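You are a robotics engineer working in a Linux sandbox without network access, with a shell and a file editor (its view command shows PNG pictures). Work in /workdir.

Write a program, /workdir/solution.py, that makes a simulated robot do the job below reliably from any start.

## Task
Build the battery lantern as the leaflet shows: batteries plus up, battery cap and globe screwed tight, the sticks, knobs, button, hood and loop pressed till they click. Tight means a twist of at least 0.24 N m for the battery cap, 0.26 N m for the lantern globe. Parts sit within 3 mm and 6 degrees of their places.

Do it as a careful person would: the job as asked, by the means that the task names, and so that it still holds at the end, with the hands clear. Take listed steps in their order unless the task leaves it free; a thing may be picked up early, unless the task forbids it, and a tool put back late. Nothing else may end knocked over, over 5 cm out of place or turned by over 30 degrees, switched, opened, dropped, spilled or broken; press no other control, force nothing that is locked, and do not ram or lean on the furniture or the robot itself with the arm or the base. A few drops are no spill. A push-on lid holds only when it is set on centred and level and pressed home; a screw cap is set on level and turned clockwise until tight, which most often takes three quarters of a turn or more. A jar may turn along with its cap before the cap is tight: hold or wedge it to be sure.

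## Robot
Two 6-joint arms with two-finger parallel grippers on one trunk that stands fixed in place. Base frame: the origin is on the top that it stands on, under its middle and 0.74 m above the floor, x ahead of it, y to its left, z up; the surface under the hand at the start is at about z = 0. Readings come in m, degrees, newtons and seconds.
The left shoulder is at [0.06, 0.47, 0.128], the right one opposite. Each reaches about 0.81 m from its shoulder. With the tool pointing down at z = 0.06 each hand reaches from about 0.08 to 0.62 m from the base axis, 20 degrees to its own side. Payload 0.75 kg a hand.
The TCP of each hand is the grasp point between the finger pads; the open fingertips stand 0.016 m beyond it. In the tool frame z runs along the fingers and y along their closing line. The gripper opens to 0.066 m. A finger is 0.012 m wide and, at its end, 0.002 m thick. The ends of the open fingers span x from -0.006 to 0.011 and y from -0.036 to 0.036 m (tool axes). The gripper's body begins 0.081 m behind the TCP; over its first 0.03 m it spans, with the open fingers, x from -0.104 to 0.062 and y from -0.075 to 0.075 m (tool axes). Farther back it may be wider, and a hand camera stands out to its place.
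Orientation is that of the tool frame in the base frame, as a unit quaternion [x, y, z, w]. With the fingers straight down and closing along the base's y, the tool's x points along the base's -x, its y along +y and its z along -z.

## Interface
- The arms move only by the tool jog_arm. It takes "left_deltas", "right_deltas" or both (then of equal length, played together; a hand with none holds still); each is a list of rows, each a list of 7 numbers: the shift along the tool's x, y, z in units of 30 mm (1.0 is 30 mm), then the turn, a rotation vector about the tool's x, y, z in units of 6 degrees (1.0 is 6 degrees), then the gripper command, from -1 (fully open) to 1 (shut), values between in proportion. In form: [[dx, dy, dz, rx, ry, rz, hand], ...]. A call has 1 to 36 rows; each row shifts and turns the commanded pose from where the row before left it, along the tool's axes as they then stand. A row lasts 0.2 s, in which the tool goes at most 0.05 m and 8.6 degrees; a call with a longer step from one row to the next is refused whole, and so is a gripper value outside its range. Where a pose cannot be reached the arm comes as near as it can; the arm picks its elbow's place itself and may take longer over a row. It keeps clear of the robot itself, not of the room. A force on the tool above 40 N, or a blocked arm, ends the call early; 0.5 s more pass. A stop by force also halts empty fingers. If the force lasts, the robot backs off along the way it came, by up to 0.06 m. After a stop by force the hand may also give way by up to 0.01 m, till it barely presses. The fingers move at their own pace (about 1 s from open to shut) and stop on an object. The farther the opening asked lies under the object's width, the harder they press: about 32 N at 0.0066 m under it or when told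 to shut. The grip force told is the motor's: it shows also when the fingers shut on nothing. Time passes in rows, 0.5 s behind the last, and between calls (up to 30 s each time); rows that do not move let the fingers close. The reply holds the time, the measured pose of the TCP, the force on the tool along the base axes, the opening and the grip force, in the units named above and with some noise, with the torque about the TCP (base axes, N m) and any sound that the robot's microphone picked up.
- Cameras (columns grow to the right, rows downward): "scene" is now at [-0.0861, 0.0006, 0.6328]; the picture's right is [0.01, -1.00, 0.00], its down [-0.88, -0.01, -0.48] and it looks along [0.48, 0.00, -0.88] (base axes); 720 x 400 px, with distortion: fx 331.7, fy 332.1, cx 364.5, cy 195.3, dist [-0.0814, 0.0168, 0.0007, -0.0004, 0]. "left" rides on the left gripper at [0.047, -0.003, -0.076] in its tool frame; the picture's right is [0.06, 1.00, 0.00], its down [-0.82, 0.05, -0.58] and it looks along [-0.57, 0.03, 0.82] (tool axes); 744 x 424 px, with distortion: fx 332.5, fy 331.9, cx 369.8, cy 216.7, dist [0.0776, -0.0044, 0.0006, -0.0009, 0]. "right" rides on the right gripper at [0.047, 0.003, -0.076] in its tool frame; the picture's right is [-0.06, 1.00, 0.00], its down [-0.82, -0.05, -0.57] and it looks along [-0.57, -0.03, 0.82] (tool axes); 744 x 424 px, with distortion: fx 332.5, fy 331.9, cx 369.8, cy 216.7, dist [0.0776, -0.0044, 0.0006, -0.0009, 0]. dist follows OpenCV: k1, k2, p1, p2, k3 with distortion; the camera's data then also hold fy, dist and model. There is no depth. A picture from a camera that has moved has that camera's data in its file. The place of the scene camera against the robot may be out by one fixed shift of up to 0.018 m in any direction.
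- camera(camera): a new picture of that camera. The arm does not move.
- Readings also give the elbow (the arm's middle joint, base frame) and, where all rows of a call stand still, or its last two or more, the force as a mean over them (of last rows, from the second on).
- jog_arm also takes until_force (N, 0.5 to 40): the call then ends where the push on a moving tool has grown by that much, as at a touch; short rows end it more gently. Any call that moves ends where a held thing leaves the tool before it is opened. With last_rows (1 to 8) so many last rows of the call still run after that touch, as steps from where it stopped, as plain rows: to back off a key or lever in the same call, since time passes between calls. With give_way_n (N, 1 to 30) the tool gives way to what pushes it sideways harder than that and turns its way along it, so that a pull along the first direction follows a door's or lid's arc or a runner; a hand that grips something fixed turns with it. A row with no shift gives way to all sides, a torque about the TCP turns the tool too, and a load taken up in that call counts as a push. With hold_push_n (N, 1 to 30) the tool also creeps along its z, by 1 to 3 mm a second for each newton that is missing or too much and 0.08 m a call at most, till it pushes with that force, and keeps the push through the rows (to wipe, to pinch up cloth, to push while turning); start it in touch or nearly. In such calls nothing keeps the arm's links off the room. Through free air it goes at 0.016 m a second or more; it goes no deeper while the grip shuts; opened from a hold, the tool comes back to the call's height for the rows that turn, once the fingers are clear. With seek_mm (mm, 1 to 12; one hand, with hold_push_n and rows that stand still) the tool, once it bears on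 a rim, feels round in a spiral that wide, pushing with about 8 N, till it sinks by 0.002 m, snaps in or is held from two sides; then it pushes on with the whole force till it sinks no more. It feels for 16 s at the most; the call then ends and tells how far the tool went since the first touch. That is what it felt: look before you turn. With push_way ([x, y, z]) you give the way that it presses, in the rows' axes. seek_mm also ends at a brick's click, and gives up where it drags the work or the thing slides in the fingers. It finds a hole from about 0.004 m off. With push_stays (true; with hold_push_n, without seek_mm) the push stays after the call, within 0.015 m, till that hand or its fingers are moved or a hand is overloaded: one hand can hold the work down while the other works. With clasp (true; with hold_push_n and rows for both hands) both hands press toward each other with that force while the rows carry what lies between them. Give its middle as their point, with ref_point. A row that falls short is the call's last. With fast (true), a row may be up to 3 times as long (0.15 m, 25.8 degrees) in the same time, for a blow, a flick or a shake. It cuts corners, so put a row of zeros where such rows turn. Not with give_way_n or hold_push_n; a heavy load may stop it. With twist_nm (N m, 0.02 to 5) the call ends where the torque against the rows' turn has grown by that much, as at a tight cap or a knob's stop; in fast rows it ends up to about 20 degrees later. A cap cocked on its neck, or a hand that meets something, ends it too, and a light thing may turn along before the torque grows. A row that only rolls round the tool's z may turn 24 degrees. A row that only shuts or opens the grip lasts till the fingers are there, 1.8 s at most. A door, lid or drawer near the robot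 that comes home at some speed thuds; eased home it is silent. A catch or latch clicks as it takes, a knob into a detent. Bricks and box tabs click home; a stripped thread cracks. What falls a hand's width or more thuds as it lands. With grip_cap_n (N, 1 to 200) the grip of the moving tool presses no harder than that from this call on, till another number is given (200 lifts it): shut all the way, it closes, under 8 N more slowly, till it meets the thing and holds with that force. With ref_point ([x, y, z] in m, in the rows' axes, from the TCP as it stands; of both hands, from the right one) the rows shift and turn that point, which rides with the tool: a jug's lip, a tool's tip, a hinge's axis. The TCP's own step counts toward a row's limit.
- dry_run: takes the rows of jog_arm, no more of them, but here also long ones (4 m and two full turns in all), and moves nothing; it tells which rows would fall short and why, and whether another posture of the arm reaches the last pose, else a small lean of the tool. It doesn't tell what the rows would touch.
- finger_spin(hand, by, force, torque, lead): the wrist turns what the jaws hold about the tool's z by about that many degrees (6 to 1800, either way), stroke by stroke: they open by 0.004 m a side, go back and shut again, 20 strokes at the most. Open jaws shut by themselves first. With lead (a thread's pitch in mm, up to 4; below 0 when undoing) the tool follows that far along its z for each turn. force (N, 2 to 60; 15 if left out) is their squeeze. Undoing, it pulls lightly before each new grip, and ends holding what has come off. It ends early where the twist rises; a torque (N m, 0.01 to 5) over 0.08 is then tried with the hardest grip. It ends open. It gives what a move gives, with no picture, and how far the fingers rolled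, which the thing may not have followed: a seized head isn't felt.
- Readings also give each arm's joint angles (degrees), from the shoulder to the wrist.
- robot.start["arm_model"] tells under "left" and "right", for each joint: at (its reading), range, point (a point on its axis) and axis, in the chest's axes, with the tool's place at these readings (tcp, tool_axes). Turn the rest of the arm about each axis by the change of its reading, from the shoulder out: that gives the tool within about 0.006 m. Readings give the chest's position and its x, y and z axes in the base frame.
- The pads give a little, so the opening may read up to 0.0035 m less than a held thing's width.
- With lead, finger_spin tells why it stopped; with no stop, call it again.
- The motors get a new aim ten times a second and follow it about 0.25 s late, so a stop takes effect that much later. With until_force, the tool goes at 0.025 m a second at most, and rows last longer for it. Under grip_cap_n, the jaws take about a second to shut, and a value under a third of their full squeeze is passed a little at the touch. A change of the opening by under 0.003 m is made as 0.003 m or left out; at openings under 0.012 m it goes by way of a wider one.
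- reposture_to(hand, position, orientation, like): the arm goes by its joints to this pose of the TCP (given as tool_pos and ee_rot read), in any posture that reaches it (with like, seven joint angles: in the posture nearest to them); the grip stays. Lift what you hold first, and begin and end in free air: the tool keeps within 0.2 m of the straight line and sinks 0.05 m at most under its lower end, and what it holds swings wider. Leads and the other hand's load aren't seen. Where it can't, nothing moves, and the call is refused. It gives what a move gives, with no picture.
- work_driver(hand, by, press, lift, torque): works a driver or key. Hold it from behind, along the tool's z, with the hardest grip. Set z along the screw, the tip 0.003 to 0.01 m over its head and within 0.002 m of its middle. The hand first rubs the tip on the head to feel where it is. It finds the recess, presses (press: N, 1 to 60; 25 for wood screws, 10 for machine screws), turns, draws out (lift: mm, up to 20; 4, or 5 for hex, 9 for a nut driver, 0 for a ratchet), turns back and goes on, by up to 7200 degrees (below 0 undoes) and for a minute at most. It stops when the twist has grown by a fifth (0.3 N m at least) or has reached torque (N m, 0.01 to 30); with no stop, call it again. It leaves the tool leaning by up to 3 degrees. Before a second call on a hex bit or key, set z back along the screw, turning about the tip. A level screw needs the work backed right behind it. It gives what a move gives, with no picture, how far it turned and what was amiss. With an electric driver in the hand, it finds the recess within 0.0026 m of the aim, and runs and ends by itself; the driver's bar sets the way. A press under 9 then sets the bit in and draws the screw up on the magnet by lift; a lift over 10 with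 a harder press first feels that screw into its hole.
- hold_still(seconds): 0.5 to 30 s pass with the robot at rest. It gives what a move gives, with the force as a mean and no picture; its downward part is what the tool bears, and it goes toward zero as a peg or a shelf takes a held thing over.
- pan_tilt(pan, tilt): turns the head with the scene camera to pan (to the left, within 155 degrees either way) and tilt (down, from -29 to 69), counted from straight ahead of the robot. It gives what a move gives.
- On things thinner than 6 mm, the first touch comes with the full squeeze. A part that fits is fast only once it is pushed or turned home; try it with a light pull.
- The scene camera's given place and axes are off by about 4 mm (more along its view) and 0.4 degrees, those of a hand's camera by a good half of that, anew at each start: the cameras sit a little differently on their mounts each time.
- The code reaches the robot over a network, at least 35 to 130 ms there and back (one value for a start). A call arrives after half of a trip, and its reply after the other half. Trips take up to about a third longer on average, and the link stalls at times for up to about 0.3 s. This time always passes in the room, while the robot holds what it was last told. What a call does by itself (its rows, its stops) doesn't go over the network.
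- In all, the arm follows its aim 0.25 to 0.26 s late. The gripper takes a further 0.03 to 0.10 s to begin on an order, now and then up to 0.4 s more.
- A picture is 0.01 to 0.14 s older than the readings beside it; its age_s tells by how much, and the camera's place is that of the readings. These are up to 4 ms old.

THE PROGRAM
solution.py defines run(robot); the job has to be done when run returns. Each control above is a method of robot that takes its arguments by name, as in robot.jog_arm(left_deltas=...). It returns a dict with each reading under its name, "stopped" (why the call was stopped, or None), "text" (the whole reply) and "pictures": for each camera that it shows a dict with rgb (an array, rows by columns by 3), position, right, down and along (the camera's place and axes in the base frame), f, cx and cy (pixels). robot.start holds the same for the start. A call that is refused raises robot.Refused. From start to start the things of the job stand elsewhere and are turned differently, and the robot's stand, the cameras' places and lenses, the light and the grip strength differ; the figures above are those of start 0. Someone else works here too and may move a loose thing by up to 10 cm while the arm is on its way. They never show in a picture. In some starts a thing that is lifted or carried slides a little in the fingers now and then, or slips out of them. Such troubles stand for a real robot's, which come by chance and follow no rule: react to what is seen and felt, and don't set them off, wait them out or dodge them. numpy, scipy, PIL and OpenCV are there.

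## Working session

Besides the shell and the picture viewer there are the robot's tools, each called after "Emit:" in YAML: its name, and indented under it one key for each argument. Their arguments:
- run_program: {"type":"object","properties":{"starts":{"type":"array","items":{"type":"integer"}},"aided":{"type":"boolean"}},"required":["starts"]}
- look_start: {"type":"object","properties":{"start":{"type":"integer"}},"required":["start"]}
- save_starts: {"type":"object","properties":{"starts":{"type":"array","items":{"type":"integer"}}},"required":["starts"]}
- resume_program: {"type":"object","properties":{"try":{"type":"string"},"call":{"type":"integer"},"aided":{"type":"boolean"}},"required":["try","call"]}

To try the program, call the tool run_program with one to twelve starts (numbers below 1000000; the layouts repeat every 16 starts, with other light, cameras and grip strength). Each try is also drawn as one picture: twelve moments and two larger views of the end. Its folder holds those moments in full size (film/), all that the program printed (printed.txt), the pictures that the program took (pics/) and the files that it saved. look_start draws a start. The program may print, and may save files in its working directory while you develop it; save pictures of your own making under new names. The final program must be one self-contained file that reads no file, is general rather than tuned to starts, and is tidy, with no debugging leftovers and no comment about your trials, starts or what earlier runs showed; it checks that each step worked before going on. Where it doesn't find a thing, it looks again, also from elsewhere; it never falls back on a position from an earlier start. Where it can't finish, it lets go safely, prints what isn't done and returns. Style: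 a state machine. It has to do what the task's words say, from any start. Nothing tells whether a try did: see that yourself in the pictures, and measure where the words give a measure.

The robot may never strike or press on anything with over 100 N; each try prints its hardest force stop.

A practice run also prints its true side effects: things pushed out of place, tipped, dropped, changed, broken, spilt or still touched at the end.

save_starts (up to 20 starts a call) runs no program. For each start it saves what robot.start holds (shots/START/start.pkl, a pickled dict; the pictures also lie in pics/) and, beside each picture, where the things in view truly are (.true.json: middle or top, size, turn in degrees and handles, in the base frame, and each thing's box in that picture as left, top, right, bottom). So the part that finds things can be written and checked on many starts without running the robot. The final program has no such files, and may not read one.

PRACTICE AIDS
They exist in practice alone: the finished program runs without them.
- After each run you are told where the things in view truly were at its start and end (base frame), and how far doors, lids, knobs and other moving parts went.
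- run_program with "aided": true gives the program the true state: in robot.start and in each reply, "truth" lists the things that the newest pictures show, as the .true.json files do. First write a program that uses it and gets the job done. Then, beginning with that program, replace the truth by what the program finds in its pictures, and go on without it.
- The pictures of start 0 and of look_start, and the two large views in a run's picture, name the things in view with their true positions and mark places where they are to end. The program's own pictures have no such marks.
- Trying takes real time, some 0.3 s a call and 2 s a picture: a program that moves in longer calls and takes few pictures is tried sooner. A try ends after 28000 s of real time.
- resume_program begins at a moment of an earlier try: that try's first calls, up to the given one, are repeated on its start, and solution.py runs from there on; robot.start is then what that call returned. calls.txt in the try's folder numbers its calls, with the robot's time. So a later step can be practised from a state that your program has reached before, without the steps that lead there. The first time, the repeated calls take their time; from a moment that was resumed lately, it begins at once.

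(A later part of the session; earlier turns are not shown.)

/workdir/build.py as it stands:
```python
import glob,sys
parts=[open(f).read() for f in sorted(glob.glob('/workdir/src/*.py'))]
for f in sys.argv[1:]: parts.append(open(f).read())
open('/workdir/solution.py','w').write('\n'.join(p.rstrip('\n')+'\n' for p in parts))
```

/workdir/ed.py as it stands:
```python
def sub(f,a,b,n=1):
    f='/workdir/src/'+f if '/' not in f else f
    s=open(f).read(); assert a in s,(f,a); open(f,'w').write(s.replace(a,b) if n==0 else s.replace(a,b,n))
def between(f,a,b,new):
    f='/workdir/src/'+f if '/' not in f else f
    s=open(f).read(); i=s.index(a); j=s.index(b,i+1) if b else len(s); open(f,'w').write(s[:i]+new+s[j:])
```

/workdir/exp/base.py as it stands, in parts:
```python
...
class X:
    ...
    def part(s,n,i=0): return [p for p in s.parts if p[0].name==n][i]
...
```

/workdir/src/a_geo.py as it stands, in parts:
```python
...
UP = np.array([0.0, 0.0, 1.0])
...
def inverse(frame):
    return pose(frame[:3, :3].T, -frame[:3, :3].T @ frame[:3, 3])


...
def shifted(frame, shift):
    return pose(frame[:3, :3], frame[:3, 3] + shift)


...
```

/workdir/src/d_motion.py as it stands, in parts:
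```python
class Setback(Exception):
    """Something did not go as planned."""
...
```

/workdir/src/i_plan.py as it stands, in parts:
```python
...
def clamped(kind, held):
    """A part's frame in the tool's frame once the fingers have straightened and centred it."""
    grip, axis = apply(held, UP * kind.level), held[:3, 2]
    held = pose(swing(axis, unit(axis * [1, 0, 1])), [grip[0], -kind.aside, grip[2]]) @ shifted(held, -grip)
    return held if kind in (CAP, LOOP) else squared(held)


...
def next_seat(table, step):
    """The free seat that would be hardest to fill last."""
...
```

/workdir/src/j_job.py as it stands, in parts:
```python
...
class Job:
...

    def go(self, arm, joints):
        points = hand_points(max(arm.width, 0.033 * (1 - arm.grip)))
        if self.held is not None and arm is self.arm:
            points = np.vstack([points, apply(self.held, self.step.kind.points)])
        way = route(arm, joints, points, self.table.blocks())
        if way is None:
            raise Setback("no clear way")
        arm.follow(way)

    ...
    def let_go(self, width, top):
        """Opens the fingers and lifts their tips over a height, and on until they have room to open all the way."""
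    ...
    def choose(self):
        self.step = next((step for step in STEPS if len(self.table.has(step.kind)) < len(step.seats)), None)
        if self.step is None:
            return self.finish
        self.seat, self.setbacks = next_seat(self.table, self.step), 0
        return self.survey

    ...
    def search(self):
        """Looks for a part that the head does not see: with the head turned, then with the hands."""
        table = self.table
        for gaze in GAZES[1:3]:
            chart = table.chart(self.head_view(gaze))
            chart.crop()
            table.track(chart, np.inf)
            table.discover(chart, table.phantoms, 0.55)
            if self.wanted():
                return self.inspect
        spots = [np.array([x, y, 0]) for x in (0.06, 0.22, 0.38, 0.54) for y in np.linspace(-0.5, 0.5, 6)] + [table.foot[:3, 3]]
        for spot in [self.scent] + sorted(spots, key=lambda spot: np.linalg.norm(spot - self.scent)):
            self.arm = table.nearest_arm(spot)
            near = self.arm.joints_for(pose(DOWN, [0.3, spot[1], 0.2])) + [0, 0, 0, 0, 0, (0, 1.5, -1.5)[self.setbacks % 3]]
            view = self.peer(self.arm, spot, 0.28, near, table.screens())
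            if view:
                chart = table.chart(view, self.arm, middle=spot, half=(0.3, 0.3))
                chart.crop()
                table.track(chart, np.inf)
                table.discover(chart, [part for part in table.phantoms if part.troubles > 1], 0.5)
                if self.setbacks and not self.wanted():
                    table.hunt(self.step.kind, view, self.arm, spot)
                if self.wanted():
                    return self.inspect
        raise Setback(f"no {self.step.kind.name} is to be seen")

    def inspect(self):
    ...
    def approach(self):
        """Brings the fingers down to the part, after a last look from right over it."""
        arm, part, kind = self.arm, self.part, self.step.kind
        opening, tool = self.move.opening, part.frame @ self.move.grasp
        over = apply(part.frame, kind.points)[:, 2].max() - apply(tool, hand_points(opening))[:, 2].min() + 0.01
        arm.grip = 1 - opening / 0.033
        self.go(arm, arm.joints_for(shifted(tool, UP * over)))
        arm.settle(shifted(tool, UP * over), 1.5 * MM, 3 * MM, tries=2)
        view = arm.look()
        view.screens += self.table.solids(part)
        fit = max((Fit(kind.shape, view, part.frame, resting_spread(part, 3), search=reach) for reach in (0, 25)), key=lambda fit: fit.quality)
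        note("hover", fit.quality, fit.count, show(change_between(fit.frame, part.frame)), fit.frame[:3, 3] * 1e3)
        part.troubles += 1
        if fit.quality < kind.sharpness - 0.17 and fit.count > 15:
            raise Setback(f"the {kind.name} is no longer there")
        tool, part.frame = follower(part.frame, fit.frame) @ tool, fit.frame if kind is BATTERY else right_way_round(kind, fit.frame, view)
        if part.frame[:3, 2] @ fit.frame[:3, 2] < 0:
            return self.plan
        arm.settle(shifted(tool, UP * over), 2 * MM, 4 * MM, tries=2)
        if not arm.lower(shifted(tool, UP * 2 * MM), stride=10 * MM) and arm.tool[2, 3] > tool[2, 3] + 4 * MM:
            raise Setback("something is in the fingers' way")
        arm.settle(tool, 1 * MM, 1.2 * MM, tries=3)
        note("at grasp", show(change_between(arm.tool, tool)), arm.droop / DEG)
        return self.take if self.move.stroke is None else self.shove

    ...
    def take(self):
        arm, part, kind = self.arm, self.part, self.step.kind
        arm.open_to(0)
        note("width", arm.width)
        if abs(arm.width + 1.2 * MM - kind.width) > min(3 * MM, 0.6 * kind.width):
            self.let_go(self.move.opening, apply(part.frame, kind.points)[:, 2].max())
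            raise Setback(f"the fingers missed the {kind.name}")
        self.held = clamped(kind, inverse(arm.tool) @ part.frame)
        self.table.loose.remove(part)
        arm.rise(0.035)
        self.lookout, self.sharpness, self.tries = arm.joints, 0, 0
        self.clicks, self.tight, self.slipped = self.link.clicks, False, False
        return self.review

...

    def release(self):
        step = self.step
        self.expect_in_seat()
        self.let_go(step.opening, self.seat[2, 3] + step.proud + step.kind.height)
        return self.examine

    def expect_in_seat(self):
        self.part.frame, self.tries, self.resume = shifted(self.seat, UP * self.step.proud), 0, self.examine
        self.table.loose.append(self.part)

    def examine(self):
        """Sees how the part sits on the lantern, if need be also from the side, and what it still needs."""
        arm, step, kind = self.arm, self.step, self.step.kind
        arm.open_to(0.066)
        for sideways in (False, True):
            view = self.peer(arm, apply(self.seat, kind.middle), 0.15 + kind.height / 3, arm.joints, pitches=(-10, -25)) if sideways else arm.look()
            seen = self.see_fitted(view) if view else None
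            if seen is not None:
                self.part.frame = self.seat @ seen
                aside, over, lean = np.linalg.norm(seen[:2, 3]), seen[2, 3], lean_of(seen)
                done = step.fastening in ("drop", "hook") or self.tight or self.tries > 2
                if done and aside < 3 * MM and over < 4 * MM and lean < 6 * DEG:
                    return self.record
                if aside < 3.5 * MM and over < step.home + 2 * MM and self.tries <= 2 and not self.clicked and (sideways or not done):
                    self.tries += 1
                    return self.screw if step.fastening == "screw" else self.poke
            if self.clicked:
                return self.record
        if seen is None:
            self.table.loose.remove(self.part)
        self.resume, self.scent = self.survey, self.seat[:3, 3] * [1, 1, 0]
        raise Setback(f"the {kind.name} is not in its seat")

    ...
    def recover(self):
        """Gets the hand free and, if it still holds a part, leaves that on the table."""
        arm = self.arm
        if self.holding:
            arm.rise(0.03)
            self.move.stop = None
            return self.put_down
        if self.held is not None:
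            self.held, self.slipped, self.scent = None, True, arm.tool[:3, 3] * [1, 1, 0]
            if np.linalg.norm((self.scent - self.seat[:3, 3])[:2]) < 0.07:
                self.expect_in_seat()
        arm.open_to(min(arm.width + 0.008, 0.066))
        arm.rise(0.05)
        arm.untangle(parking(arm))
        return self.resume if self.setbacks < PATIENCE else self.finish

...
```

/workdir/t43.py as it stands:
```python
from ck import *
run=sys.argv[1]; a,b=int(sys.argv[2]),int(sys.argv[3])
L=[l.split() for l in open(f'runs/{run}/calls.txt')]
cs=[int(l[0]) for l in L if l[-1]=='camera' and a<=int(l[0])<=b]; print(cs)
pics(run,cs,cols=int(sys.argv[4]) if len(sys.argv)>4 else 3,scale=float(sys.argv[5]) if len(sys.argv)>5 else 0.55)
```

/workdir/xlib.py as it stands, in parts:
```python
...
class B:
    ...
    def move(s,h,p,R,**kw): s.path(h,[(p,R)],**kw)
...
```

Emit:
resume_program:
  try: "042_start73"
  call: 323

```text
start 73: the program ran to its end; ended at 734 s after 100 calls; force stops 0; side effects: none; picture: runs/043_start73/film.png
truly, at the start (base frame, m): battery middle [0.362, 0.103, 0.007], turned -90.0 degrees; battery middle [0.226, -0.056, 0.025], turned 70.0 degrees; battery middle [0.398, 0.138, 0.025], turned -82.0 degrees; seal ring middle [0.052, -0.201, 0.004], turned -58.0 degrees; reflector cap middle [0.236, -0.617, 0.01], turned -26.0 degrees; battery cap middle [0.164, -0.029, 0.023], turned -11.0 degrees; led stick middle [0.307, 0.118, 0.044], turned -90.0 degrees; led stick middle [0.307, 0.07, 0.044], turned -90.0 degrees; led stick middle [0.307, 0.022, 0.044], turned -90.0 degrees; lantern globe middle [0.246, -0.318, 0.028], turned 120.0 degrees; lantern hood middle [0.277, -0.463, 0.019], turned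 -71.0 degrees; carry loop middle [0.248, 0.217, 0.006], turned 58.0 degrees; black knob middle [0.341, -0.139, 0.008], turned -55.0 degrees; red button middle [0.348, -0.222, 0.008], turned 163.0 degrees; white knob middle [0.222, 0.112, 0.008], turned -180.0 degrees; lantern leaflet middle [0.523, -0.19, 0.133], turned -92.0 degrees
truly, at the end (base frame, m): battery middle [0.225, -0.192, 0.045], turned -150.0 degrees; battery middle [0.247, -0.179, 0.045], turned -1.0 degrees; battery middle [0.225, -0.166, 0.045], turned -123.0 degrees; seal ring middle [0.052, -0.201, 0.004], turned -58.0 degrees; reflector cap middle [0.236, -0.617, 0.01], turned -26.0 degrees; battery cap middle [0.164, -0.029, 0.023], turned -11.0 degrees; led stick middle [0.307, 0.118, 0.044], turned -90.0 degrees; led stick middle [0.307, 0.07, 0.044], turned -90.0 degrees; led stick middle [0.307, 0.022, 0.044], turned -90.0 degrees; lantern globe middle [0.246, -0.318, 0.028], turned 120.0 degrees; lantern hood middle [0.277, -0.463, 0.019], turned -71.0 degrees; carry loop middle [0.248, 0.217, 0.006], turned 58.0 degrees; black knob middle [0.176, -0.151, 0.028], turned -44.0 degrees; red button middle [0.176, -0.179, 0.028], turned -157.0 degrees; white knob middle [0.176, -0.207, 0.028], turned 90.0 degrees; lantern foot middle [0.216, -0.179, 0.03], turned -90.0 degrees
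```

```bash
cd /workdir; cat runs/043_start73/log.txt | grep -v "      v " | grep -v "\[pic" | head -70
```

```text
   resumed 042_start73 323 569.8 569.8
323 t=570 cpu=2 inspect battery
   confirm 0.77 86 -0.012
   other 0.62 86 -0.0057
   other 0.62 86 -0.0043
326 t=578 cpu=11 plan battery
   plan right pitch -100.0 open 0.022 at [ 0.32 -0.02  0.  ] True [ 0.36 -0.24  0.  ] None
327 t=578 cpu=14 approach battery
   hover 0.71 98 [-1.4 -1.5  1.7  0.2  0.7 -1. ] [341.2  -32.14   5.78]
   at grasp [-0.1  0.2 -1.   0.1  0.   0.2] [ 0.16  0.39 -0.14 -0.3   0.02  0.12]
333 t=595 cpu=15 take battery
   width 0.0129
335 t=598 cpu=15 review battery
   held 0.68 74 [ 1.1 -0.  -1.4 -0.6  0.4 -0.2] 0.0128
336 t=598 cpu=15 put_down battery
   laying 0 4 1.54 0.0
   put down [-0.1 -0.4 -2.  -0.1  0.  -0. ] [ 0.28 -0.06  0.01]
347 t=614 cpu=16 survey battery
349 t=619 cpu=17 inspect battery
   confirm 0.86 86 -0.0023
   other 0.87 86 -0.0032
   other 0.87 86 -0.0033
352 t=628 cpu=25 plan battery
   plan right pitch -75.0 open 0.028 at [ 0.28 -0.06  0.01] True [ 0.08 -0.08  0.  ] None
353 t=628 cpu=28 approach battery
   hover 0.83 86 [ 0.1 -0.   0.  -0.2  0.1 -0.1] [265.75 -79.85   5.82]
   at grasp [-0.2 -0.5 -1.1  0.1 -0.1 -0.2] [ 0.13  0.21 -0.33 -0.4   0.12  0.21]
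363 t=647 cpu=28 take battery
   width 0.0128
365 t=650 cpu=28 review battery
   held 0.83 58 [ 1.4  0.1 -2.1  0.7  1.9  0.3] 0.0128
366 t=650 cpu=28 put_down battery
   laying 0 0 12.63 1.0
   put down [-0.1  0.2 -0.1  0.2  0.1 -0. ] [ 0.08 -0.08  0.02]
377 t=669 cpu=29 survey battery
379 t=675 cpu=30 inspect battery
   confirm 0.8 96 1.0
   other 0.8 96 1.0
   other 0.8 96 1.0
382 t=680 cpu=35 plan battery
   plan right pitch 0.0 open 0.028 at [ 0.08 -0.08  0.02] False None None
383 t=680 cpu=36 approach battery
   hover 0.83 96 [-0.1 -0.   0.   0.1 -0.1  0.4] [ 82.14 -76.72  -0.32]
   at grasp [-0.   1.8  0.4  0.4  0.2  0.2] [-0.25  0.2   0.34 -0.86 -0.31  0.28]
393 t=696 cpu=36 take battery
   width 0.0128
395 t=700 cpu=36 review battery
   held 0.91 75 [ 0.7 -0.1 -0.2  0.  -0.  -0. ] 0.0128
396 t=700 cpu=36 aim battery
   held 0.51 75 [-0.4 -0.1 -0.1  0.1 -0.7  0.2] 0.0128
399 t=704 cpu=36 review battery
   held 0.9 75 [ 0. -0. -0.  0. -0.  0.] 0.0128
401 t=707 cpu=37 aim battery
   held 0.5 75 [-0.4  0.1  0.  -0.1 -0.6  0.1] 0.0128
   seat 0.78 391 [ 1.4  0.5 -0.8 -0.3 -0.   0. ] [0.05 0.07 0.15]
403 t=710 cpu=38 insert battery
   over seat [-1.2  0.3 37.6  0.   0.2 -0. ] [ 0.    0.13  0.17 -0.28 -0.36  0.15]
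   set on False [ 0.1 -0.   1.9  0.   0.  -0. ] [-1.1 -0.4 -0.2]
419 t=730 cpu=38 release battery
421 t=733 cpu=38 examine battery
   seat 0.76 549 [ 1.2  0.5 -0.7 -0.3 -0.1  0. ] [0.05 0.06 0.12]
   measured 0.61 77 [-0.4 -0.1  2.9  1.3  0.   0.2]
423 t=734 cpu=39 record battery
423 t=734 cpu=39 choose battery
```

Emit:
resume_program:
  try: "042_start66"
  call: 470

```text
start 66: the program ran to its end; ended at 1027 s after 152 calls; force stops 0; side effects: none; picture: runs/044_start66/film.png
truly, at the start (base frame, m): battery middle [0.431, -0.002, 0.025], turned -158.0 degrees; battery middle [0.185, 0.472, 0.025], turned -85.0 degrees; battery middle [0.486, 0.402, 0.025], turned -110.0 degrees; seal ring middle [0.226, -0.34, 0.004], turned -12.0 degrees; reflector cap middle [0.421, -0.085, 0.01], turned 141.0 degrees; battery cap middle [0.304, -0.086, 0.023], turned -176.0 degrees; led stick middle [0.407, 0.368, 0.044], turned -90.0 degrees; led stick middle [0.407, 0.32, 0.044], turned -90.0 degrees; led stick middle [0.407, 0.272, 0.044], turned -90.0 degrees; lantern globe middle [0.197, 0.077, 0.028], turned -36.0 degrees; lantern hood middle [0.286, -0.212, 0.019], turned -141.0 degrees; carry loop middle [0.305, 0.202, 0.006], turned 148.0 degrees; black knob middle [0.245, 0.194, 0.008], turned 170.0 degrees; red button middle [0.584, 0.32, 0.008], turned -27.0 degrees; white knob middle [0.295, 0.334, 0.008], turned 87.0 degrees; lantern foot middle [0.315, 0.07, 0.03], turned -90.0 degrees
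truly, at the end (base frame, m): seal ring middle [0.332, 0.07, 0.079], turned 130.0 degrees; reflector cap middle [0.421, -0.085, 0.01], turned 141.0 degrees; battery cap middle [0.331, 0.07, 0.069], turned -69.0 degrees; led stick middle [0.407, 0.368, 0.044], turned -90.0 degrees; led stick middle [0.407, 0.32, 0.044], turned -90.0 degrees; led stick middle [0.407, 0.272, 0.044], turned -90.0 degrees; lantern globe middle [0.197, 0.077, 0.028], turned -36.0 degrees; lantern hood middle [0.286, -0.212, 0.019], turned -141.0 degrees; carry loop middle [0.305, 0.202, 0.006], turned 148.0 degrees; black knob middle [0.275, 0.097, 0.028], turned -180.0 degrees; red button middle [0.275, 0.069, 0.028], turned 82.0 degrees; white knob middle [0.276, 0.041, 0.028], turned 58.0 degrees; wire loop middle [0.289, 0.579, 0.024], turned -90.0 degrees; wire loop middle [0.341, 0.581, 0.024], turned -90.0 degrees; wire loop middle [0.289, 0.626, 0.024], turned -90.0 degrees; led driver middle [0.265, -0.625, 0.009], turned -78.0 degrees
truly, parts that move: brown kit box left back ear turns from 90 (shut) to 0 (open) degrees: 0 at the start, 0 to 0 on the way, 0 at the end; brown kit box left side turns from 90 (shut) to 0 (open) degrees: -0 at the start, -0 to -0 on the way, -0 at the end; brown kit box left front ear turns from 90 (shut) to 0 (open) degrees: -0 at the start, -0 to -0 on the way, -0 at the end
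Setback in examine: the seal ring is not in its seat
Setback in take: the fingers missed the seal ring
Setback in take: the fingers missed the seal ring
Setback in search: no seal ring is to be seen
```

```bash
cd /workdir; cat runs/044_start66/log.txt | grep -v "      v " | grep -v "\[pic" | head -90
```

```text
   resumed 042_start66 470 819.7 819.7
470 t=820 cpu=2 examine seal ring
   seat 0.69 480 [ 0.1 -0.5 -0.3 -0.   0.2  0.4] [0.05 0.05 0.15]
   measured 0.81 140 [ -0.8   3.5  11.7 -22.1  11.5  91.3]
   seat 0.7 515 [ 0.6  0.5 -0.1 -0.1 -0.3  0.4] [0.11 0.15 0.17]
   measured 0.77 139 [ -1.    3.6  11.4 -22.3  11.3  91.1]
!! Setback in examine: the seal ring is not in its seat
475 t=827 cpu=6 recover seal ring
477 t=832 cpu=6 survey seal ring
479 t=836 cpu=7 inspect seal ring
   confirm 0.79 180 0.93
   other 0.22 186 1.0
482 t=842 cpu=9 plan seal ring
   plan left pitch 10.0 open 0.018 at [0.33 0.08 0.09] False None None
483 t=842 cpu=9 approach seal ring
   hover 0.79 122 [-0.   0.3 -0.1 -0.1 -0.  -0.6] [331.04  74.98  86.17]
   at grasp [-0.7 -0.1  0.6  0.2  0.2  0.1] [ 0.07 -0.08  0.28  0.1   0.   -0.51]
491 t=852 cpu=10 take seal ring
   width 0.0
!! Setback in take: the fingers missed the seal ring
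494 t=856 cpu=10 recover seal ring
496 t=860 cpu=10 survey seal ring
498 t=863 cpu=11 inspect seal ring
   confirm 0.8 179 0.93
   other 0.21 186 1.0
501 t=868 cpu=13 plan seal ring
   plan left pitch -0.0 open 0.018 at [0.33 0.07 0.09] False None None
502 t=868 cpu=13 approach seal ring
   hover 0.73 106 [-0.3 -0.1  1.3  0.3  0.1 -1.6] [331.4   71.73  85.35]
   at grasp [-0.4 -0.5  0.1  0.   0.4 -0.1] [ 0.09  0.29 -0.14  0.   -0.16 -0.34]
508 t=879 cpu=14 take seal ring
   width 0.0
!! Setback in take: the fingers missed the seal ring
511 t=883 cpu=14 recover seal ring
513 t=886 cpu=14 survey seal ring
515 t=891 cpu=15 inspect seal ring
   confirm 0.37 180 0.93
   other 0.2 185 1.0
   confirm 0.35 186 0.93
   other 0.15 185 1.0
   not there seal ring [0.33 0.07 0.09] 0.75
521 t=901 cpu=17 survey seal ring
523 t=905 cpu=18 search seal ring
   hunt 0.0724 64 [0.26 0.08 0.01] 1.0
   hunt 0.21 77 [0.27 0.06 0.01] 1.0
   hunt 0.15 102 [0.3  0.04 0.02] 1.0
   hunt 0.22 50 [0.3  0.04 0.01] 1.0
   hunt 0.12 69 [0.27 0.08 0.01] 1.0
   hunt 0.16 124 [0.35 0.12 0.01] 1.0
   hunt 0.0913 185 [-0.05 -0.07  0.  ] 1.0
   hunt 0.0902 186 [-0.02  0.07  0.  ] 1.0
   hunt 0.16 71 [0.56 0.68 0.  ] 1.0
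   hunt 0.1 183 [0.35 0.68 0.  ] 1.0
   hunt 0.0901 186 [0.33 0.58 0.  ] 1.0
   hunt 0.0654 186 [0.35 0.65 0.  ] 1.0
   hunt 0.16 156 [0.35 0.62 0.  ] 1.0
   hunt 0.15 186 [0.29 0.58 0.  ] 1.0
   hunt 0.12 185 [0.35 0.58 0.  ] 1.0
   >> 601 dry_run left hand would fall short: row 4 (row 4: the arm would meet the robot's body; short by 0.012 m and 0.0 degrees; another posture of the arm reaches the last pose)
   >> 602 dry_run left hand would fall short: row 4 (row 4: the arm would meet the robot's body; short by 0.021 m and 0.0 degrees; no clear posture reaches the last pose from here; it does with the tool turned by [27.0, -9.0, -9.0] degrees about the base axes)
   >> 603 dry_run left hand would fall short: row 4 (row 4: the arm would meet the robot's body; short by 0.005 m and 0.0 degrees; no clear posture reaches the last pose from here; it does with the tool turned by [13.0, -6.0, -3.0] degrees about the base axes)
   rebased [ 2.77 -0.62  0.78 -0.67  0.07  2.38]
   >> 617 dry_run right hand would fall short: row 4 (row 4: the arm would meet the robot's body; short by 0.013 m and 0.0 degrees; no clear posture reaches the last pose from here; it does with the tool turned by [-21.0, -21.0, 7.0] degrees about the base axes)
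   >> 618 dry_run right hand would fall short: row 4 (row 4: the arm would meet the robot's body; short by 0.021 m and 0.0 degrees; no clear posture reaches the last pose from here; it does with the tool turned by [-27.0, -9.0, 9.0] degrees about the base axes)
   >> 619 dry_run right hand would fall short: row 4 (row 4: the arm would meet the robot's body; short by 0.005 m and 0.0 degrees; no clear posture reaches the last pose from here; it does with the tool turned by [-6.0, -14.0, 0.0] degrees about the base axes)
   rebased [-2.49 -0.57  1.66  0.59 -0.85 -2.55]
!! Setback in search: no seal ring is to be seen
622 t=1026 cpu=36 recover seal ring
```

View /workdir/runs/044_start66/film.png

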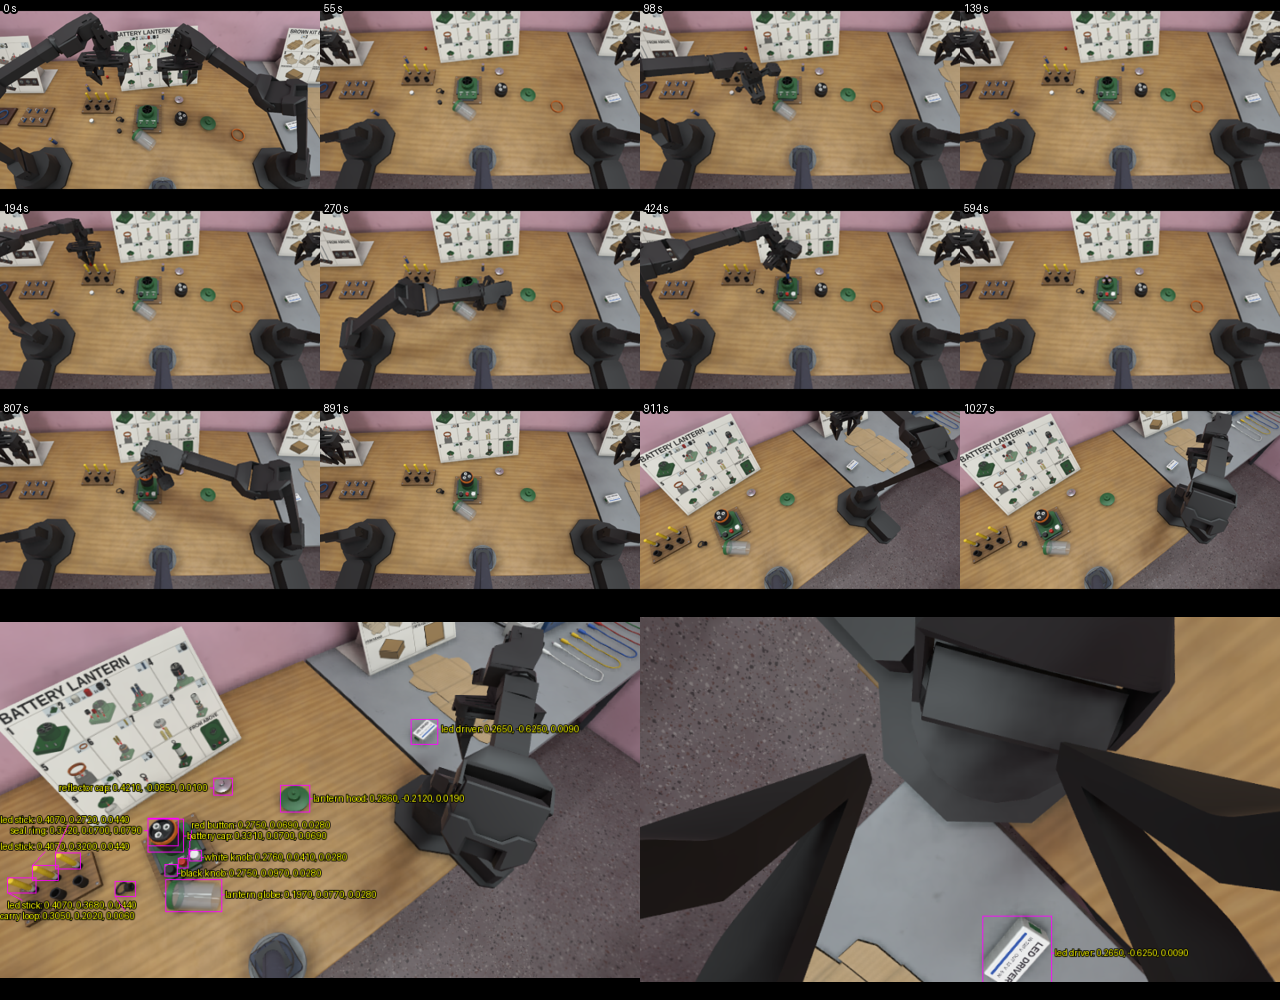

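```bash
cd /workdir && for r in runs/042_start6[4-9]; do awk '/^[0-9]+ t=/{s=$4" "$5} s=="take seal"&&/width|at grasp/{print}' $r/log.txt; done; grep -n "RING" src/b_models.py; sed -n '/^class Kind/,/^def /p' src/b_models.py; python t43.py 044_start66 479 520 3 0.6
```

```text
   at grasp [-0.  -0.4 -0.6 -0.   0.1  0. ] [-0.26 -0.04  0.07  0.42 -0.09 -0.65]
   width 0.0035
   at grasp [ 0.4 -0.8  0.2 -0.  -0.2 -0.2] [-0.12 -0.25  0.43 -0.8   0.22  0.12]
   width 0.0028
   at grasp [ 0.6  0.4 -0.8  0.1  0.1  0.1] [ 0.35  0.03  0.07  0.17 -0.92  0.29]
   width 0.0031
   at grasp [-0.6 -0.3  0.1 -0.1  0.1 -0. ] [-0.21 -0.34  0.12 -0.52 -0.   -0.03]
   width 0.0031
   at grasp [-0.4  0.9  0.8  0.   0.  -0.1] [ 0.17  0.24 -0.06  0.42  0.5  -0.26]
   width 0.0034
   at grasp [ 0.  -0.8 -0.  -0.3  0.2 -0.5] [-0.11  0.16  0.23  0.43 -0.29 -0.46]
   width 0.0033
208:RING = Kind("seal ring", ring_shape(), hoop("orange", 25, 29, 0, 8), [(29, 0, 8)], [(0, 0)], 4, 8, 27, pitches=UPRIGHT)
225:KINDS = (STICK, HOOD, GLOBE, CAP, RING, REFLECTOR, LOOP, BATTERY, *KNOBS)
class Kind:
    """A kind of part, upright with its origin at the bottom.

    The profile lists radius, bottom and top of its sections, and the rests are the ways it can stand or lie; those marked
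    FALLEN come only after a mishap, and are told from the others by their edges alone. The fingers
    take it where it is `width` wide, with their pads `level` over its bottom and `aside` from its axis, at one of the pitches.
    Its sharpness is the least share of its edges that must be found in a picture.
    """

    def __init__(self, name, shape, sketch, profile, rests, width, level, aside=0, count=1, sharpness=0.58, pitches=ALL_ROUND):
        self.name, self.shape, self.sketch, self.profile, self.count = name, shape, sketch, np.array(profile) * MM, count
        self.width, self.level, self.aside, self.opening = width * MM, level * MM, aside * MM, min(width + 14, 66) * MM
        self.pitches, self.sharpness = np.array(pitches) * DEG, sharpness
        self.radius, self.height = self.profile[:, 0].max(), self.profile[:, 2].max()
        self.middle = UP * self.height / 2
        self.rests = [resting(*rest) for rest in rests]
        self.points = np.vstack([circle(radius, z, 12) for radius, *ends in self.profile for z in ends])

    def placings(self, rest):
        """Frames of a rest with the part's middle over the origin, turned in every way that looks different."""
        turns = 12 if self in (FOOT, RACK, LOOP) or abs(rest[2, 2]) < 0.95 else 4 if self is CAP else 1
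        return spins(turns) @ shifted(rest, -apply(rest, self.middle) * [1, 1, 0])

    def grasp(self, pitch):
        """The tool's frame in the part's frame, closing along y and pitched away from the part's top."""
        rotation = turn([0, pitch, 0]) @ DOWN
        return pose(rotation, [0, self.aside, self.level] - rotation @ PAD)


def knob_kind(name, tint, tone, radius):
[479, 482, 487, 498, 501, 506, 515, 518]
```

View /workdir/tmp/m.png

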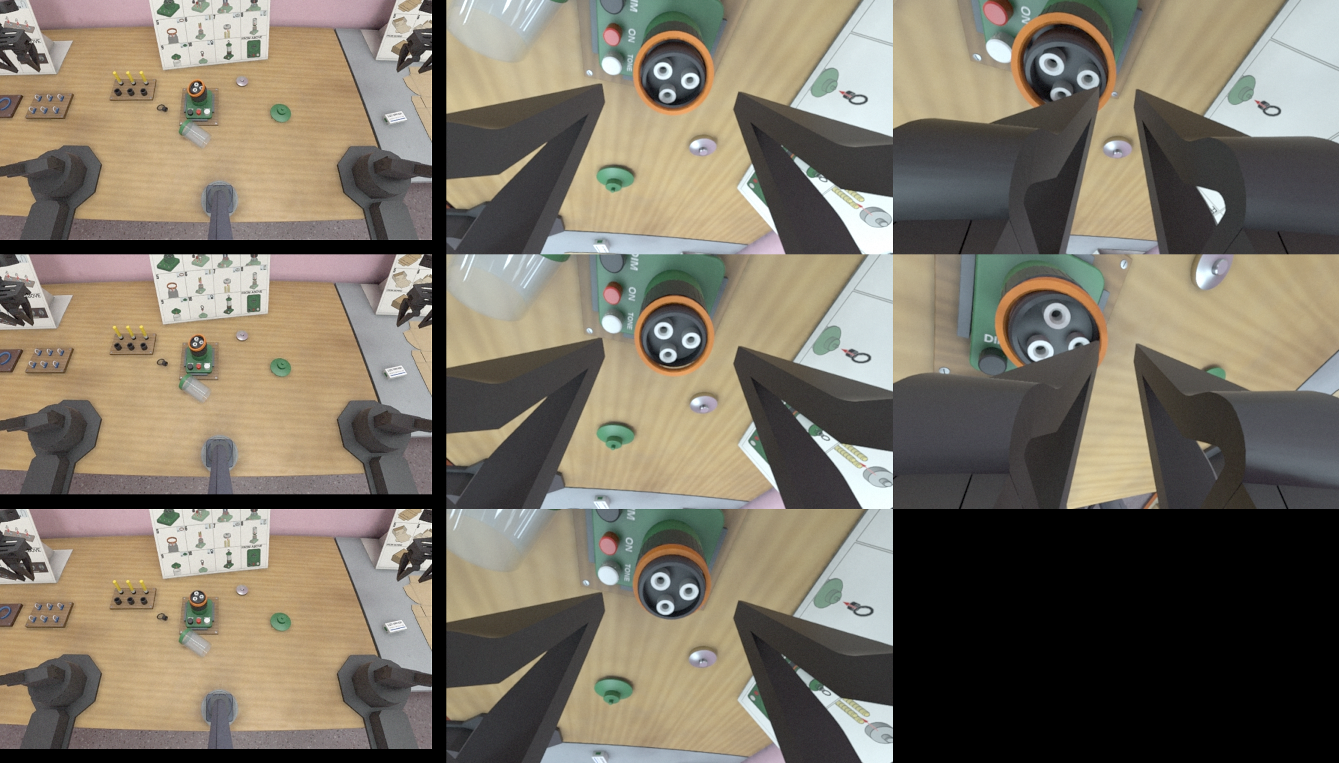

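```bash
cd /workdir && cat src/h_scene.py
```

```text
# ---------------------------------------------------------------- the table

def rod(start, end, radius):
    return Shape().tube(0, radius / MM, 0, np.linalg.norm(end - start) / MM).placed(pose(swing(UP, unit(end - start)), start))


def body_screens(arms, looking=None):
    """The solids of the robot that may hide the table; of the arm that looks, only its base."""
    screens = rod(0 * UP, 0.02 * UP, 0.064) + rod(0 * UP, MAST_TOP, 0.036)
    for arm in arms:
        floor = arm.chain.shoulder * [1, 1, 0]
        screens += rod(floor - 0.01 * UP, floor + 0.015 * UP, 0.112) + rod(floor, floor + 0.17 * UP, 0.08)
        screens += rod(floor + [0, 0, 0.03], floor + [-0.22, 0, 0.03], 0.075)
        if arm is not looking:
            elbow, wrist, tool = arm.chain.links(arm.joints)
            screens += rod(arm.chain.shoulder, elbow, 0.06) + rod(elbow, wrist, 0.06)
            screens += Shape().hull(hand_points(0.066) / MM, -10).placed(tool)
    return screens


MAST_TOP = np.array([-0.2, 0, 0.5])
NEST_BOARD = (np.array([0.0, 0]), (0.075, 0.065), 0.006)
FOOT_TOP = (np.array([0.0, 0]), (0.052, 0.04), 0.0193)
RACK_BOARD = (np.array([-0.022, 0]), (0.046, 0.08), 0.01)


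class Table:
    """What is known of the things on the table. The frames of fitted parts are relative to the foot."""

    def __init__(self, arms):
        self.arms = arms
        self.foot = self.rack = None
        self.leaflets, self.clutter = [], []
        self.loose, self.fitted, self.phantoms = [], [], []

    def nearest_arm(self, point):
        return min(self.arms, key=lambda arm: np.linalg.norm(arm.chain.shoulder - point))

    def has(self, kind):
        return [part for part in self.fitted if part.kind is kind]

    def frame_of(self, kind):
        return self.foot if kind is FOOT else self.foot @ self.has(kind)[-1].frame

    def lantern_shape(self, origin):
        """The lantern as far as it is built, in the axes of a frame."""
        foot = inverse(origin) @ self.foot
        shape = Shape().join(foot_shape(bare=not self.has(CAP)), foot)
        for part in self.fitted:
            shape.join(part.kind.shape, foot @ part.frame, edges=part.kind is not BATTERY or not self.has(CAP))
        return shape

    def shift(self, shift):
        """Moves all that the head has seen, once the place of its camera is better known."""
        self.foot, self.rack = (frame if frame is None else shifted(frame, shift) for frame in (self.foot, self.rack))
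        self.leaflets = [(shifted(frame, shift), half) for frame, half in self.leaflets]
        self.clutter = [(middle + shift, radius) for middle, radius in self.clutter]
        for part in self.loose:
            part.frame = shifted(part.frame, shift)

    def boards(self):
        """Frame, half size and height of the boards that things can stand on."""
        return [(frame @ pose(None, [*middle, 0]), half, height)
                for frame, (middle, half, height) in ((self.foot, NEST_BOARD), (self.foot, FOOT_TOP), (self.rack, RACK_BOARD)) if frame is not None]

    def floor(self, point):
        return max([0] + [height for frame, half, height in self.boards() if (abs(apply(inverse(frame), point)[:2]) < half).all()])

    def blocks(self, but=None):
        neck = self.foot @ pose(None, [*NECK * MM, 0])
        blocks = [Block(self.foot, 0.011, 0, 0.0195, (0.045, 0.033)), Block(neck, 0.029, 0, 0.042), Block(neck, 0.025, 0, 0.054),
                  Block(np.eye(4), 0.06, 0, 0.03), Block(pose(swing(UP, unit(MAST_TOP))), 0.04, 0, 0.7)]
        blocks += [Block(frame, 0, 0, height, half) for frame, half, height in self.boards()]
        blocks += [Block(frame @ pose(turn([0, lean, 0]), [behind, 0, 0]), 0, 0, 0.305, (0.03, half + 0.004))
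                   for frame, half in self.leaflets for behind, lean in ((0.025, 0.3), (0.17, -0.3))]
        blocks += [Block(pose(None, [0.6, side, 0]), 0, 0, 0.3, (0.25, 0.27)) for side in (-1, 1)]
        blocks += [Block(pose(None, middle), radius, 0, 0.036) for middle, radius in self.clutter]
        if self.rack is not None:
            blocks += [Block(self.rack @ pose(None, [*np.array(at) * MM, 0]), radius, 0, height)
                       for places, radius, height in ((HOLDERS, 0.009, 0.02), (WELLS, 0.011, 0.032)) for at in places]
        for arm in self.arms:
            base = pose(None, arm.chain.shoulder * [1, 1, 0])
            blocks += [Block(base, 0.08, 0, 0.17), Block(base, 0.105, 0, 0.012)]
        for kind, frame in [(part.kind, self.foot @ part.frame) for part in self.fitted] + [(part.kind, part.frame) for part in self.loose if part is not but]:
            blocks += [Block(frame, *section) for section in kind.profile]
        return blocks

    def screens(self):
        """The solids of the leaflets and the lantern."""
        screens = []
        for frame, half in self.leaflets:
            screens += Shape().hull([np.add(corner, [0, y, 0]) / MM for corner in (0, LEAFLET_TOP, [0.19, 0, 0]) for y in (-half, half)], -4).placed(frame)
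        for part in self.fitted:
            for radius, low, high in part.kind.profile / MM:
                screens += Shape().tube(0, radius, low, high, skin=-4).placed(self.foot @ part.frame)
        return screens

    def chart(self, view, looking=None, with_foot=False, **window):
        """A view's chart without the robot and the fixed things."""
        chart = Chart(view, view.screens + body_screens(self.arms, looking) + self.screens(), **window)
        chart.blank(FOOT.sketch[with_foot:], self.foot, 0 if with_foot else 3)
        if self.rack is not None:
            chart.blank(RACK.sketch[len(HOLDERS):], self.rack)
        return chart

    def find_leaflets(self, view):
        """Finds the leaflets; one that stands to a side is taken to go on where it is out of view."""
        self.leaflets = []
        for frame, half in Chart(view, [], half=(0.5, 1.2), steepness=0.3).leaflets():
            more = np.sign(frame[1, 3]) * (abs(frame[1, 3]) > 0.4) * 0.2
            self.leaflets.append((frame @ pose(None, [0, more, 0]), half + abs(more)))

    def furnish(self, view):
        """Finds the leaflets, the rack and the sticks in it."""
        self.find_leaflets(view)
        chart = self.chart(view)
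        for rack in chart.candidates(RACK)[:1]:
            if rack.score > 0.45:
                self.rack = rack.frame
                self.loose = [Part(STICK, rack.frame @ pose(None, np.array([*at, 11]) * MM)) for at in HOLDERS]

    def lacking(self, kind):
        return kind.count - sum(part.kind is kind for part in self.loose + self.fitted)

    def groundings(self, kind, frame, eye):
        """A frame on the table moved along the line of sight onto each board that it may stand on, the highest first."""
        middle = apply(frame, kind.middle)
        way = (eye - middle) / (eye[2] - middle[2])
        heights = sorted((height for _, _, height in self.boards() if self.floor(middle + way * height) >= height), reverse=True)
        return [shifted(frame, way * height) for height in heights + [0] if self.floor(middle + way * height) <= height] or [frame]

    def grounded(self, part, eye):
        part.frame = self.groundings(part.kind, part.frame, eye)[0]
        return part

    def track(self, chart, slack, but=None):
        """Follows the known parts in a chart and blanks them; returns those that should show and do not."""
        gone = []
        for part in sorted(self.loose, key=lambda part: (-part.middle[2], -part.kind.radius)):
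            if part is not but:
                seen = chart.match(part.kind, part.frame, 0.014)
                if seen.score > 0.5 and np.linalg.norm(seen.middle - part.middle) > slack:
                    part.frame = seen.frame
                if seen.score < 0.3 and part.plain and chart.shows(part) > 0.8:
                    gone.append(part)
                else:
                    chart.blank(part.kind.sketch, seen.frame if seen.score > 0.3 else part.frame)
        return gone

    def discover(self, chart, phantoms, weakest):
        """Adds the parts that are lacking and show in a chart: the plain ones first, and the large before the small."""
        for least in (0.62, weakest):
            for kind in KINDS:
                for part in chart.candidates(kind, self.lacking(kind)) if self.lacking(kind) > 0 else []:
                    if self.lacking(kind) > 0 and min(part.score, chart.match(kind, part.frame, 0.004).score) > least and not self.haunted(part, phantoms):
                        chart.blank(kind.sketch, part.frame)
                        self.loose.append(self.grounded(part, chart.eye))

    def survey(self, view):
        """Brings everything up to date from the head's view."""
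        chart = self.chart(view)
        chart.crop()
        gone = self.track(chart, 0.009)
        self.loose = [part for part in self.loose if part not in gone]
        self.discover(chart, self.phantoms, 0.4)
        self.clutter = [(middle, radius) for middle, radius in chart.spots()
                        if all(np.linalg.norm((part.middle - middle)[:2]) > radius + part.kind.radius + 0.015 for part in self.loose)]

    @staticmethod
    def haunted(part, phantoms):
        """How many times a part like this one was wrongly believed to be there."""
        return sum(other.kind is part.kind and np.linalg.norm(other.middle - part.middle) < 0.025 for other in phantoms)

    def reject(self, part):
        """Forgets a part that a close look did not find; its troubles count how often that happened there."""
        self.loose.remove(part)
        part.troubles = 1 + self.haunted(part, self.phantoms)
        self.phantoms.append(part)

    def solids(self, but=None):
        return [solid for part in self.loose if part is not but for solid in part.kind.shape.placed(part.frame)]

    def any_rest(self, kind, point, view):
        """The best fit of a part that shows near a point, in whichever way it may rest or lean there."""
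        reach = int(view.focal[0] * (0.3 * kind.radius + 0.3 * kind.height) / np.linalg.norm(point - view.eye)) + 6
        fits = []
        for rest, _ in kind.rests:
            spot = point + (view.eye - point) * (apply(rest, kind.middle)[2] - point[2]) / (view.eye[2] - point[2])
            for frame in pose(None, spot * [1, 1, 0]) @ kind.placings(rest):
                for frame in self.groundings(kind, frame, view.eye):
                    fits.append(Fit(kind.shape, view, frame, resting_spread(Part(kind, frame), 8), search=reach, scales=(5, 4, 3, 2, 1.5, 1, 1)))
        fits = sorted(fits, key=lambda fit: -fit.merit)[:3]
        fits = [Fit(kind.shape, view, fit.frame, resting_spread(Part(kind, fit.frame), 3)) for fit in fits]
        leaning = [Fit(kind.shape, view, fit.frame, spread(4, 10), scales=(6, 5, 4, 3, 2, 1.5, 1, 1)) for fit in fits]
        return max(fits + leaning, key=lambda fit: fit.merit - 0.1 * (fit in leaning))

    def hunt(self, kind, view, arm, spot):
        """Adds a part of the kind if its edges show in a hand's view, however it has fallen, on the table or on the foot."""
        chart = self.chart(view, arm, with_foot=True, middle=spot, half=(0.2, 0.2))
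        self.track(chart, np.inf)
        view.screens = view.screens + self.solids() + self.lantern_shape(np.eye(4)).solids
        points = [chart.place(cell, 0.01) for cell in chart.seeds(kind, 3)] + [middle + 0.02 * UP for middle, _ in chart.spots()][:4]
        for fit in sorted((self.any_rest(kind, point, view) for point in points), key=lambda fit: -fit.merit):
            part = Part(kind, fit.frame)
            note("hunt", fit.quality, fit.count, part.middle, fit.frame[2, 2])
            if fit.merit > kind.sharpness + 0.08 and not self.haunted(part, self.phantoms):
                self.loose.append(part)
                return

    def confirm(self, part, view, arm, fallen):
        """Sets a part's frame by its edges in a hand's view; tells whether it is there."""
        kind, chart = part.kind, self.chart(view, arm, middle=part.middle, half=(0.24, 0.24))
        self.track(chart, 0, part)
        view.screens = view.screens + self.solids(part)
        twins = [other.middle for other in self.loose if other.kind is kind and other is not part]
        guesses = [(part, 8, 25)] + [(self.grounded(seen, view.eye), 3, 0) for seen in chart.candidates(kind)[:2]
                                     if seen.score > 0.34 and all(np.linalg.norm(seen.middle - middle) > 0.02 for middle in twins)]
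        best = max((Fit(kind.shape, view, guess.frame @ pose(turn(UP * roll * DEG)), resting_spread(guess, across), search=reach)
                    for guess, across, reach in guesses for roll in ((0, 16, -16) if kind is LOOP else (0,))), key=lambda fit: fit.quality)
        note("confirm", best.quality, best.count, best.frame[2, 2])
        if fallen or best.quality < kind.sharpness + 0.07:
            for guess, _, _ in guesses[:2]:
                other = self.any_rest(kind, guess.middle, view)
                note("other", other.quality, other.count, other.frame[2, 2])
                best = other if other.merit > max(best.merit, kind.sharpness) + 0.08 else best
        if best.quality > kind.sharpness:
            part.frame = right_way_round(kind, best.frame, view)
        return best.quality > kind.sharpness


def goldenness(view, frame):
    """How yellow a picture is where a lying battery's plus end would be."""
    axis = apply(frame, np.linspace(0.038, 0.047, 8)[:, None] * UP)
    aside = unit(np.cross(view.eye - axis[0], frame[:3, 2]))
    skin = axis[:, None] + np.linspace(-3, 3, 5)[:, None] * MM * aside + 6 * MM * np.cross(frame[:3, 2], aside)
    return np.median(np.log(view.colours(view.project(skin.reshape(-1, 3))) + 12) @ [-1, 2, -1])


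def right_way_round(kind, frame, view):
    """A part's frame, turned end for end if a battery's golden end, a knob's hole or the reflector's stub shows that it must be."""
    facing = unit(view.eye - frame[:3, 3]) @ frame[:3, 2]
    reverse = frame @ pose(turn([np.pi, 0, 0]), UP * (0.036 if kind is BATTERY else kind.profile[0, 2]))
    if kind is BATTERY and abs(frame[2, 2]) < 0.7 and abs(facing) < 0.7 and goldenness(view, reverse) > goldenness(view, frame):
        return Fit(kind.shape, view, reverse, resting_spread(Part(kind, reverse), 3)).frame
    if kind in KNOBS and abs(facing) > 0.6 or kind is REFLECTOR and abs(facing) > 0.4:
        top_seen, bottom_seen = (frame, reverse) if facing > 0 else (reverse, frame)
        mark = Fit(REFLECTOR_STUB if kind is REFLECTOR else KNOB_HOLE, view, top_seen, spread(0.4, 0.5), scales=(1.5, 1, 1))
        note("mark", mark.quality, mark.count, facing)
        if mark.count > 12:
            return top_seen if (mark.quality > 0.48) == (kind is REFLECTOR) else bottom_seen
    return frame


def resting_spread(part, across):
    """How far a part may be from where it is thought to rest."""
    return spread([across, across, 1.5], [4, 4, 10] if part.kind is LOOP else [1, 1, 10] if part.lying else [0.4, 0.4, 20])


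def grip_spread(tool, frame, slide, tip):
    """How far a part may have slid, tipped and rolled between the pads."""
    pads, closing, axis = apply(tool, PAD), tool[:3, 1], frame[:3, 2]
    changes = [np.r_[way * size * MM, 0, 0, 0] for way, size in zip(tool[:3, :3].T, (slide, 0.3, slide / 2))]
    changes += [np.r_[np.cross(way, frame[:3, 3] - point), way] * angle * DEG
                for way, point, angle in ((closing, pads, tip), (axis, frame[:3, 3], 10), (np.cross(closing, axis), pads, 0.7))]
    return np.transpose(changes) @ changes
```

```bash
cd /workdir && cp -r src bak/s35 && cat > tmp/p.py <<'E'
from ed import *
f='src/j_job.py'
sub(f,'''    def go(self, arm, joints):
''','''    def near_seat(self, point, reach):
        return np.linalg.norm((point - self.seat[:3, 3])[:2]) < reach

    def go(self, arm, joints):
''')
sub(f,'''        self.seat, self.setbacks = next_seat(self.table, self.step), 0
''','''        self.seat, self.part, self.setbacks = next_seat(self.table, self.step), None, 0
''')
sub(f,'''        raise Setback(f"no {self.step.kind.name} is to be seen")
''','''        self.resume = self.presume if self.part and self.near_seat(self.scent, 0.07) else self.survey
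        raise Setback(f"no {self.step.kind.name} is to be seen")
''')
sub(f,'''        opening, tool = self.move.opening, part.frame @ self.move.grasp
''','''        opening, tool = self.move.opening, part.frame @ self.move.grasp
        self.resume = self.presume if self.near_seat(part.middle, 0.012) else self.survey
''')
sub(f,'''        self.lookout, self.sharpness, self.tries = arm.joints, 0, 0
''','''        self.lookout, self.sharpness, self.tries = arm.joints, 0, 0
''')
sub(f,'''        self.held = clamped(kind, inverse(arm.tool) @ part.frame)
''','''        self.held, self.resume = clamped(kind, inverse(arm.tool) @ part.frame), self.survey
''')
between(f,'''    def release(self):''','''    def examine(self):''','''    def release(self):
        step, self.resume = self.step, self.presume
        self.let_go(step.opening, self.seat[2, 3] + step.proud + step.kind.height)
        return self.presume

    def presume(self):
        """Takes the part to be on its seat, until a look shows otherwise."""
        self.part.frame, self.tries, self.resume = shifted(self.seat, UP * self.step.proud), 0, self.examine
        self.table.loose = [part for part in self.table.loose if part is not self.part] + [self.part]
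        return self.examine

''')
sub(f,'''            if np.linalg.norm((self.scent - self.seat[:3, 3])[:2]) < 0.07:
                self.expect_in_seat()
''','''            self.resume = self.presume if self.near_seat(self.scent, 0.07) else self.survey
''')
E
PYTHONPATH=. python tmp/p.py && cat ed.py && grep -n "def release" -A 14 src/j_job.py && cat > exp/x8.py <<'E'
RESUME=[('042_start73',323)]
N0=[]
def STOP(job,state):
    N0.append(len(job.table.fitted))
    return N0[-1]>N0[0] or job.setbacks>8 or state.__name__=='take'
_mk=makeshifts
def makeshifts(t,p): return []
E
python build.py exp/dbg.py exp/x8.py
```

```text
def sub(f,a,b,n=1):
    f='/workdir/src/'+f if '/' not in f else f
    s=open(f).read(); assert a in s,(f,a); open(f,'w').write(s.replace(a,b) if n==0 else s.replace(a,b,n))
def between(f,a,b,new):
    f='/workdir/src/'+f if '/' not in f else f
    s=open(f).read(); i=s.index(a); j=s.index(b,i+1) if b else len(s); open(f,'w').write(s[:i]+new+s[j:])
479:    def release(self):
480-        step, self.resume = self.step, self.presume
481-        self.let_go(step.opening, self.seat[2, 3] + step.proud + step.kind.height)
482-        return self.presume
483-
484-    def presume(self):
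485-        """Takes the part to be on its seat, until a look shows otherwise."""
486-        self.part.frame, self.tries, self.resume = shifted(self.seat, UP * self.step.proud), 0, self.examine
487-        self.table.loose = [part for part in self.table.loose if part is not self.part] + [self.part]
488-        return self.examine
489-
490-    def examine(self):
491-        """Sees how the part sits on the lantern, if need be also from the side, and what it still needs."""
492-        arm, step, kind = self.arm, self.step, self.step.kind
493-        arm.open_to(0.066)
```

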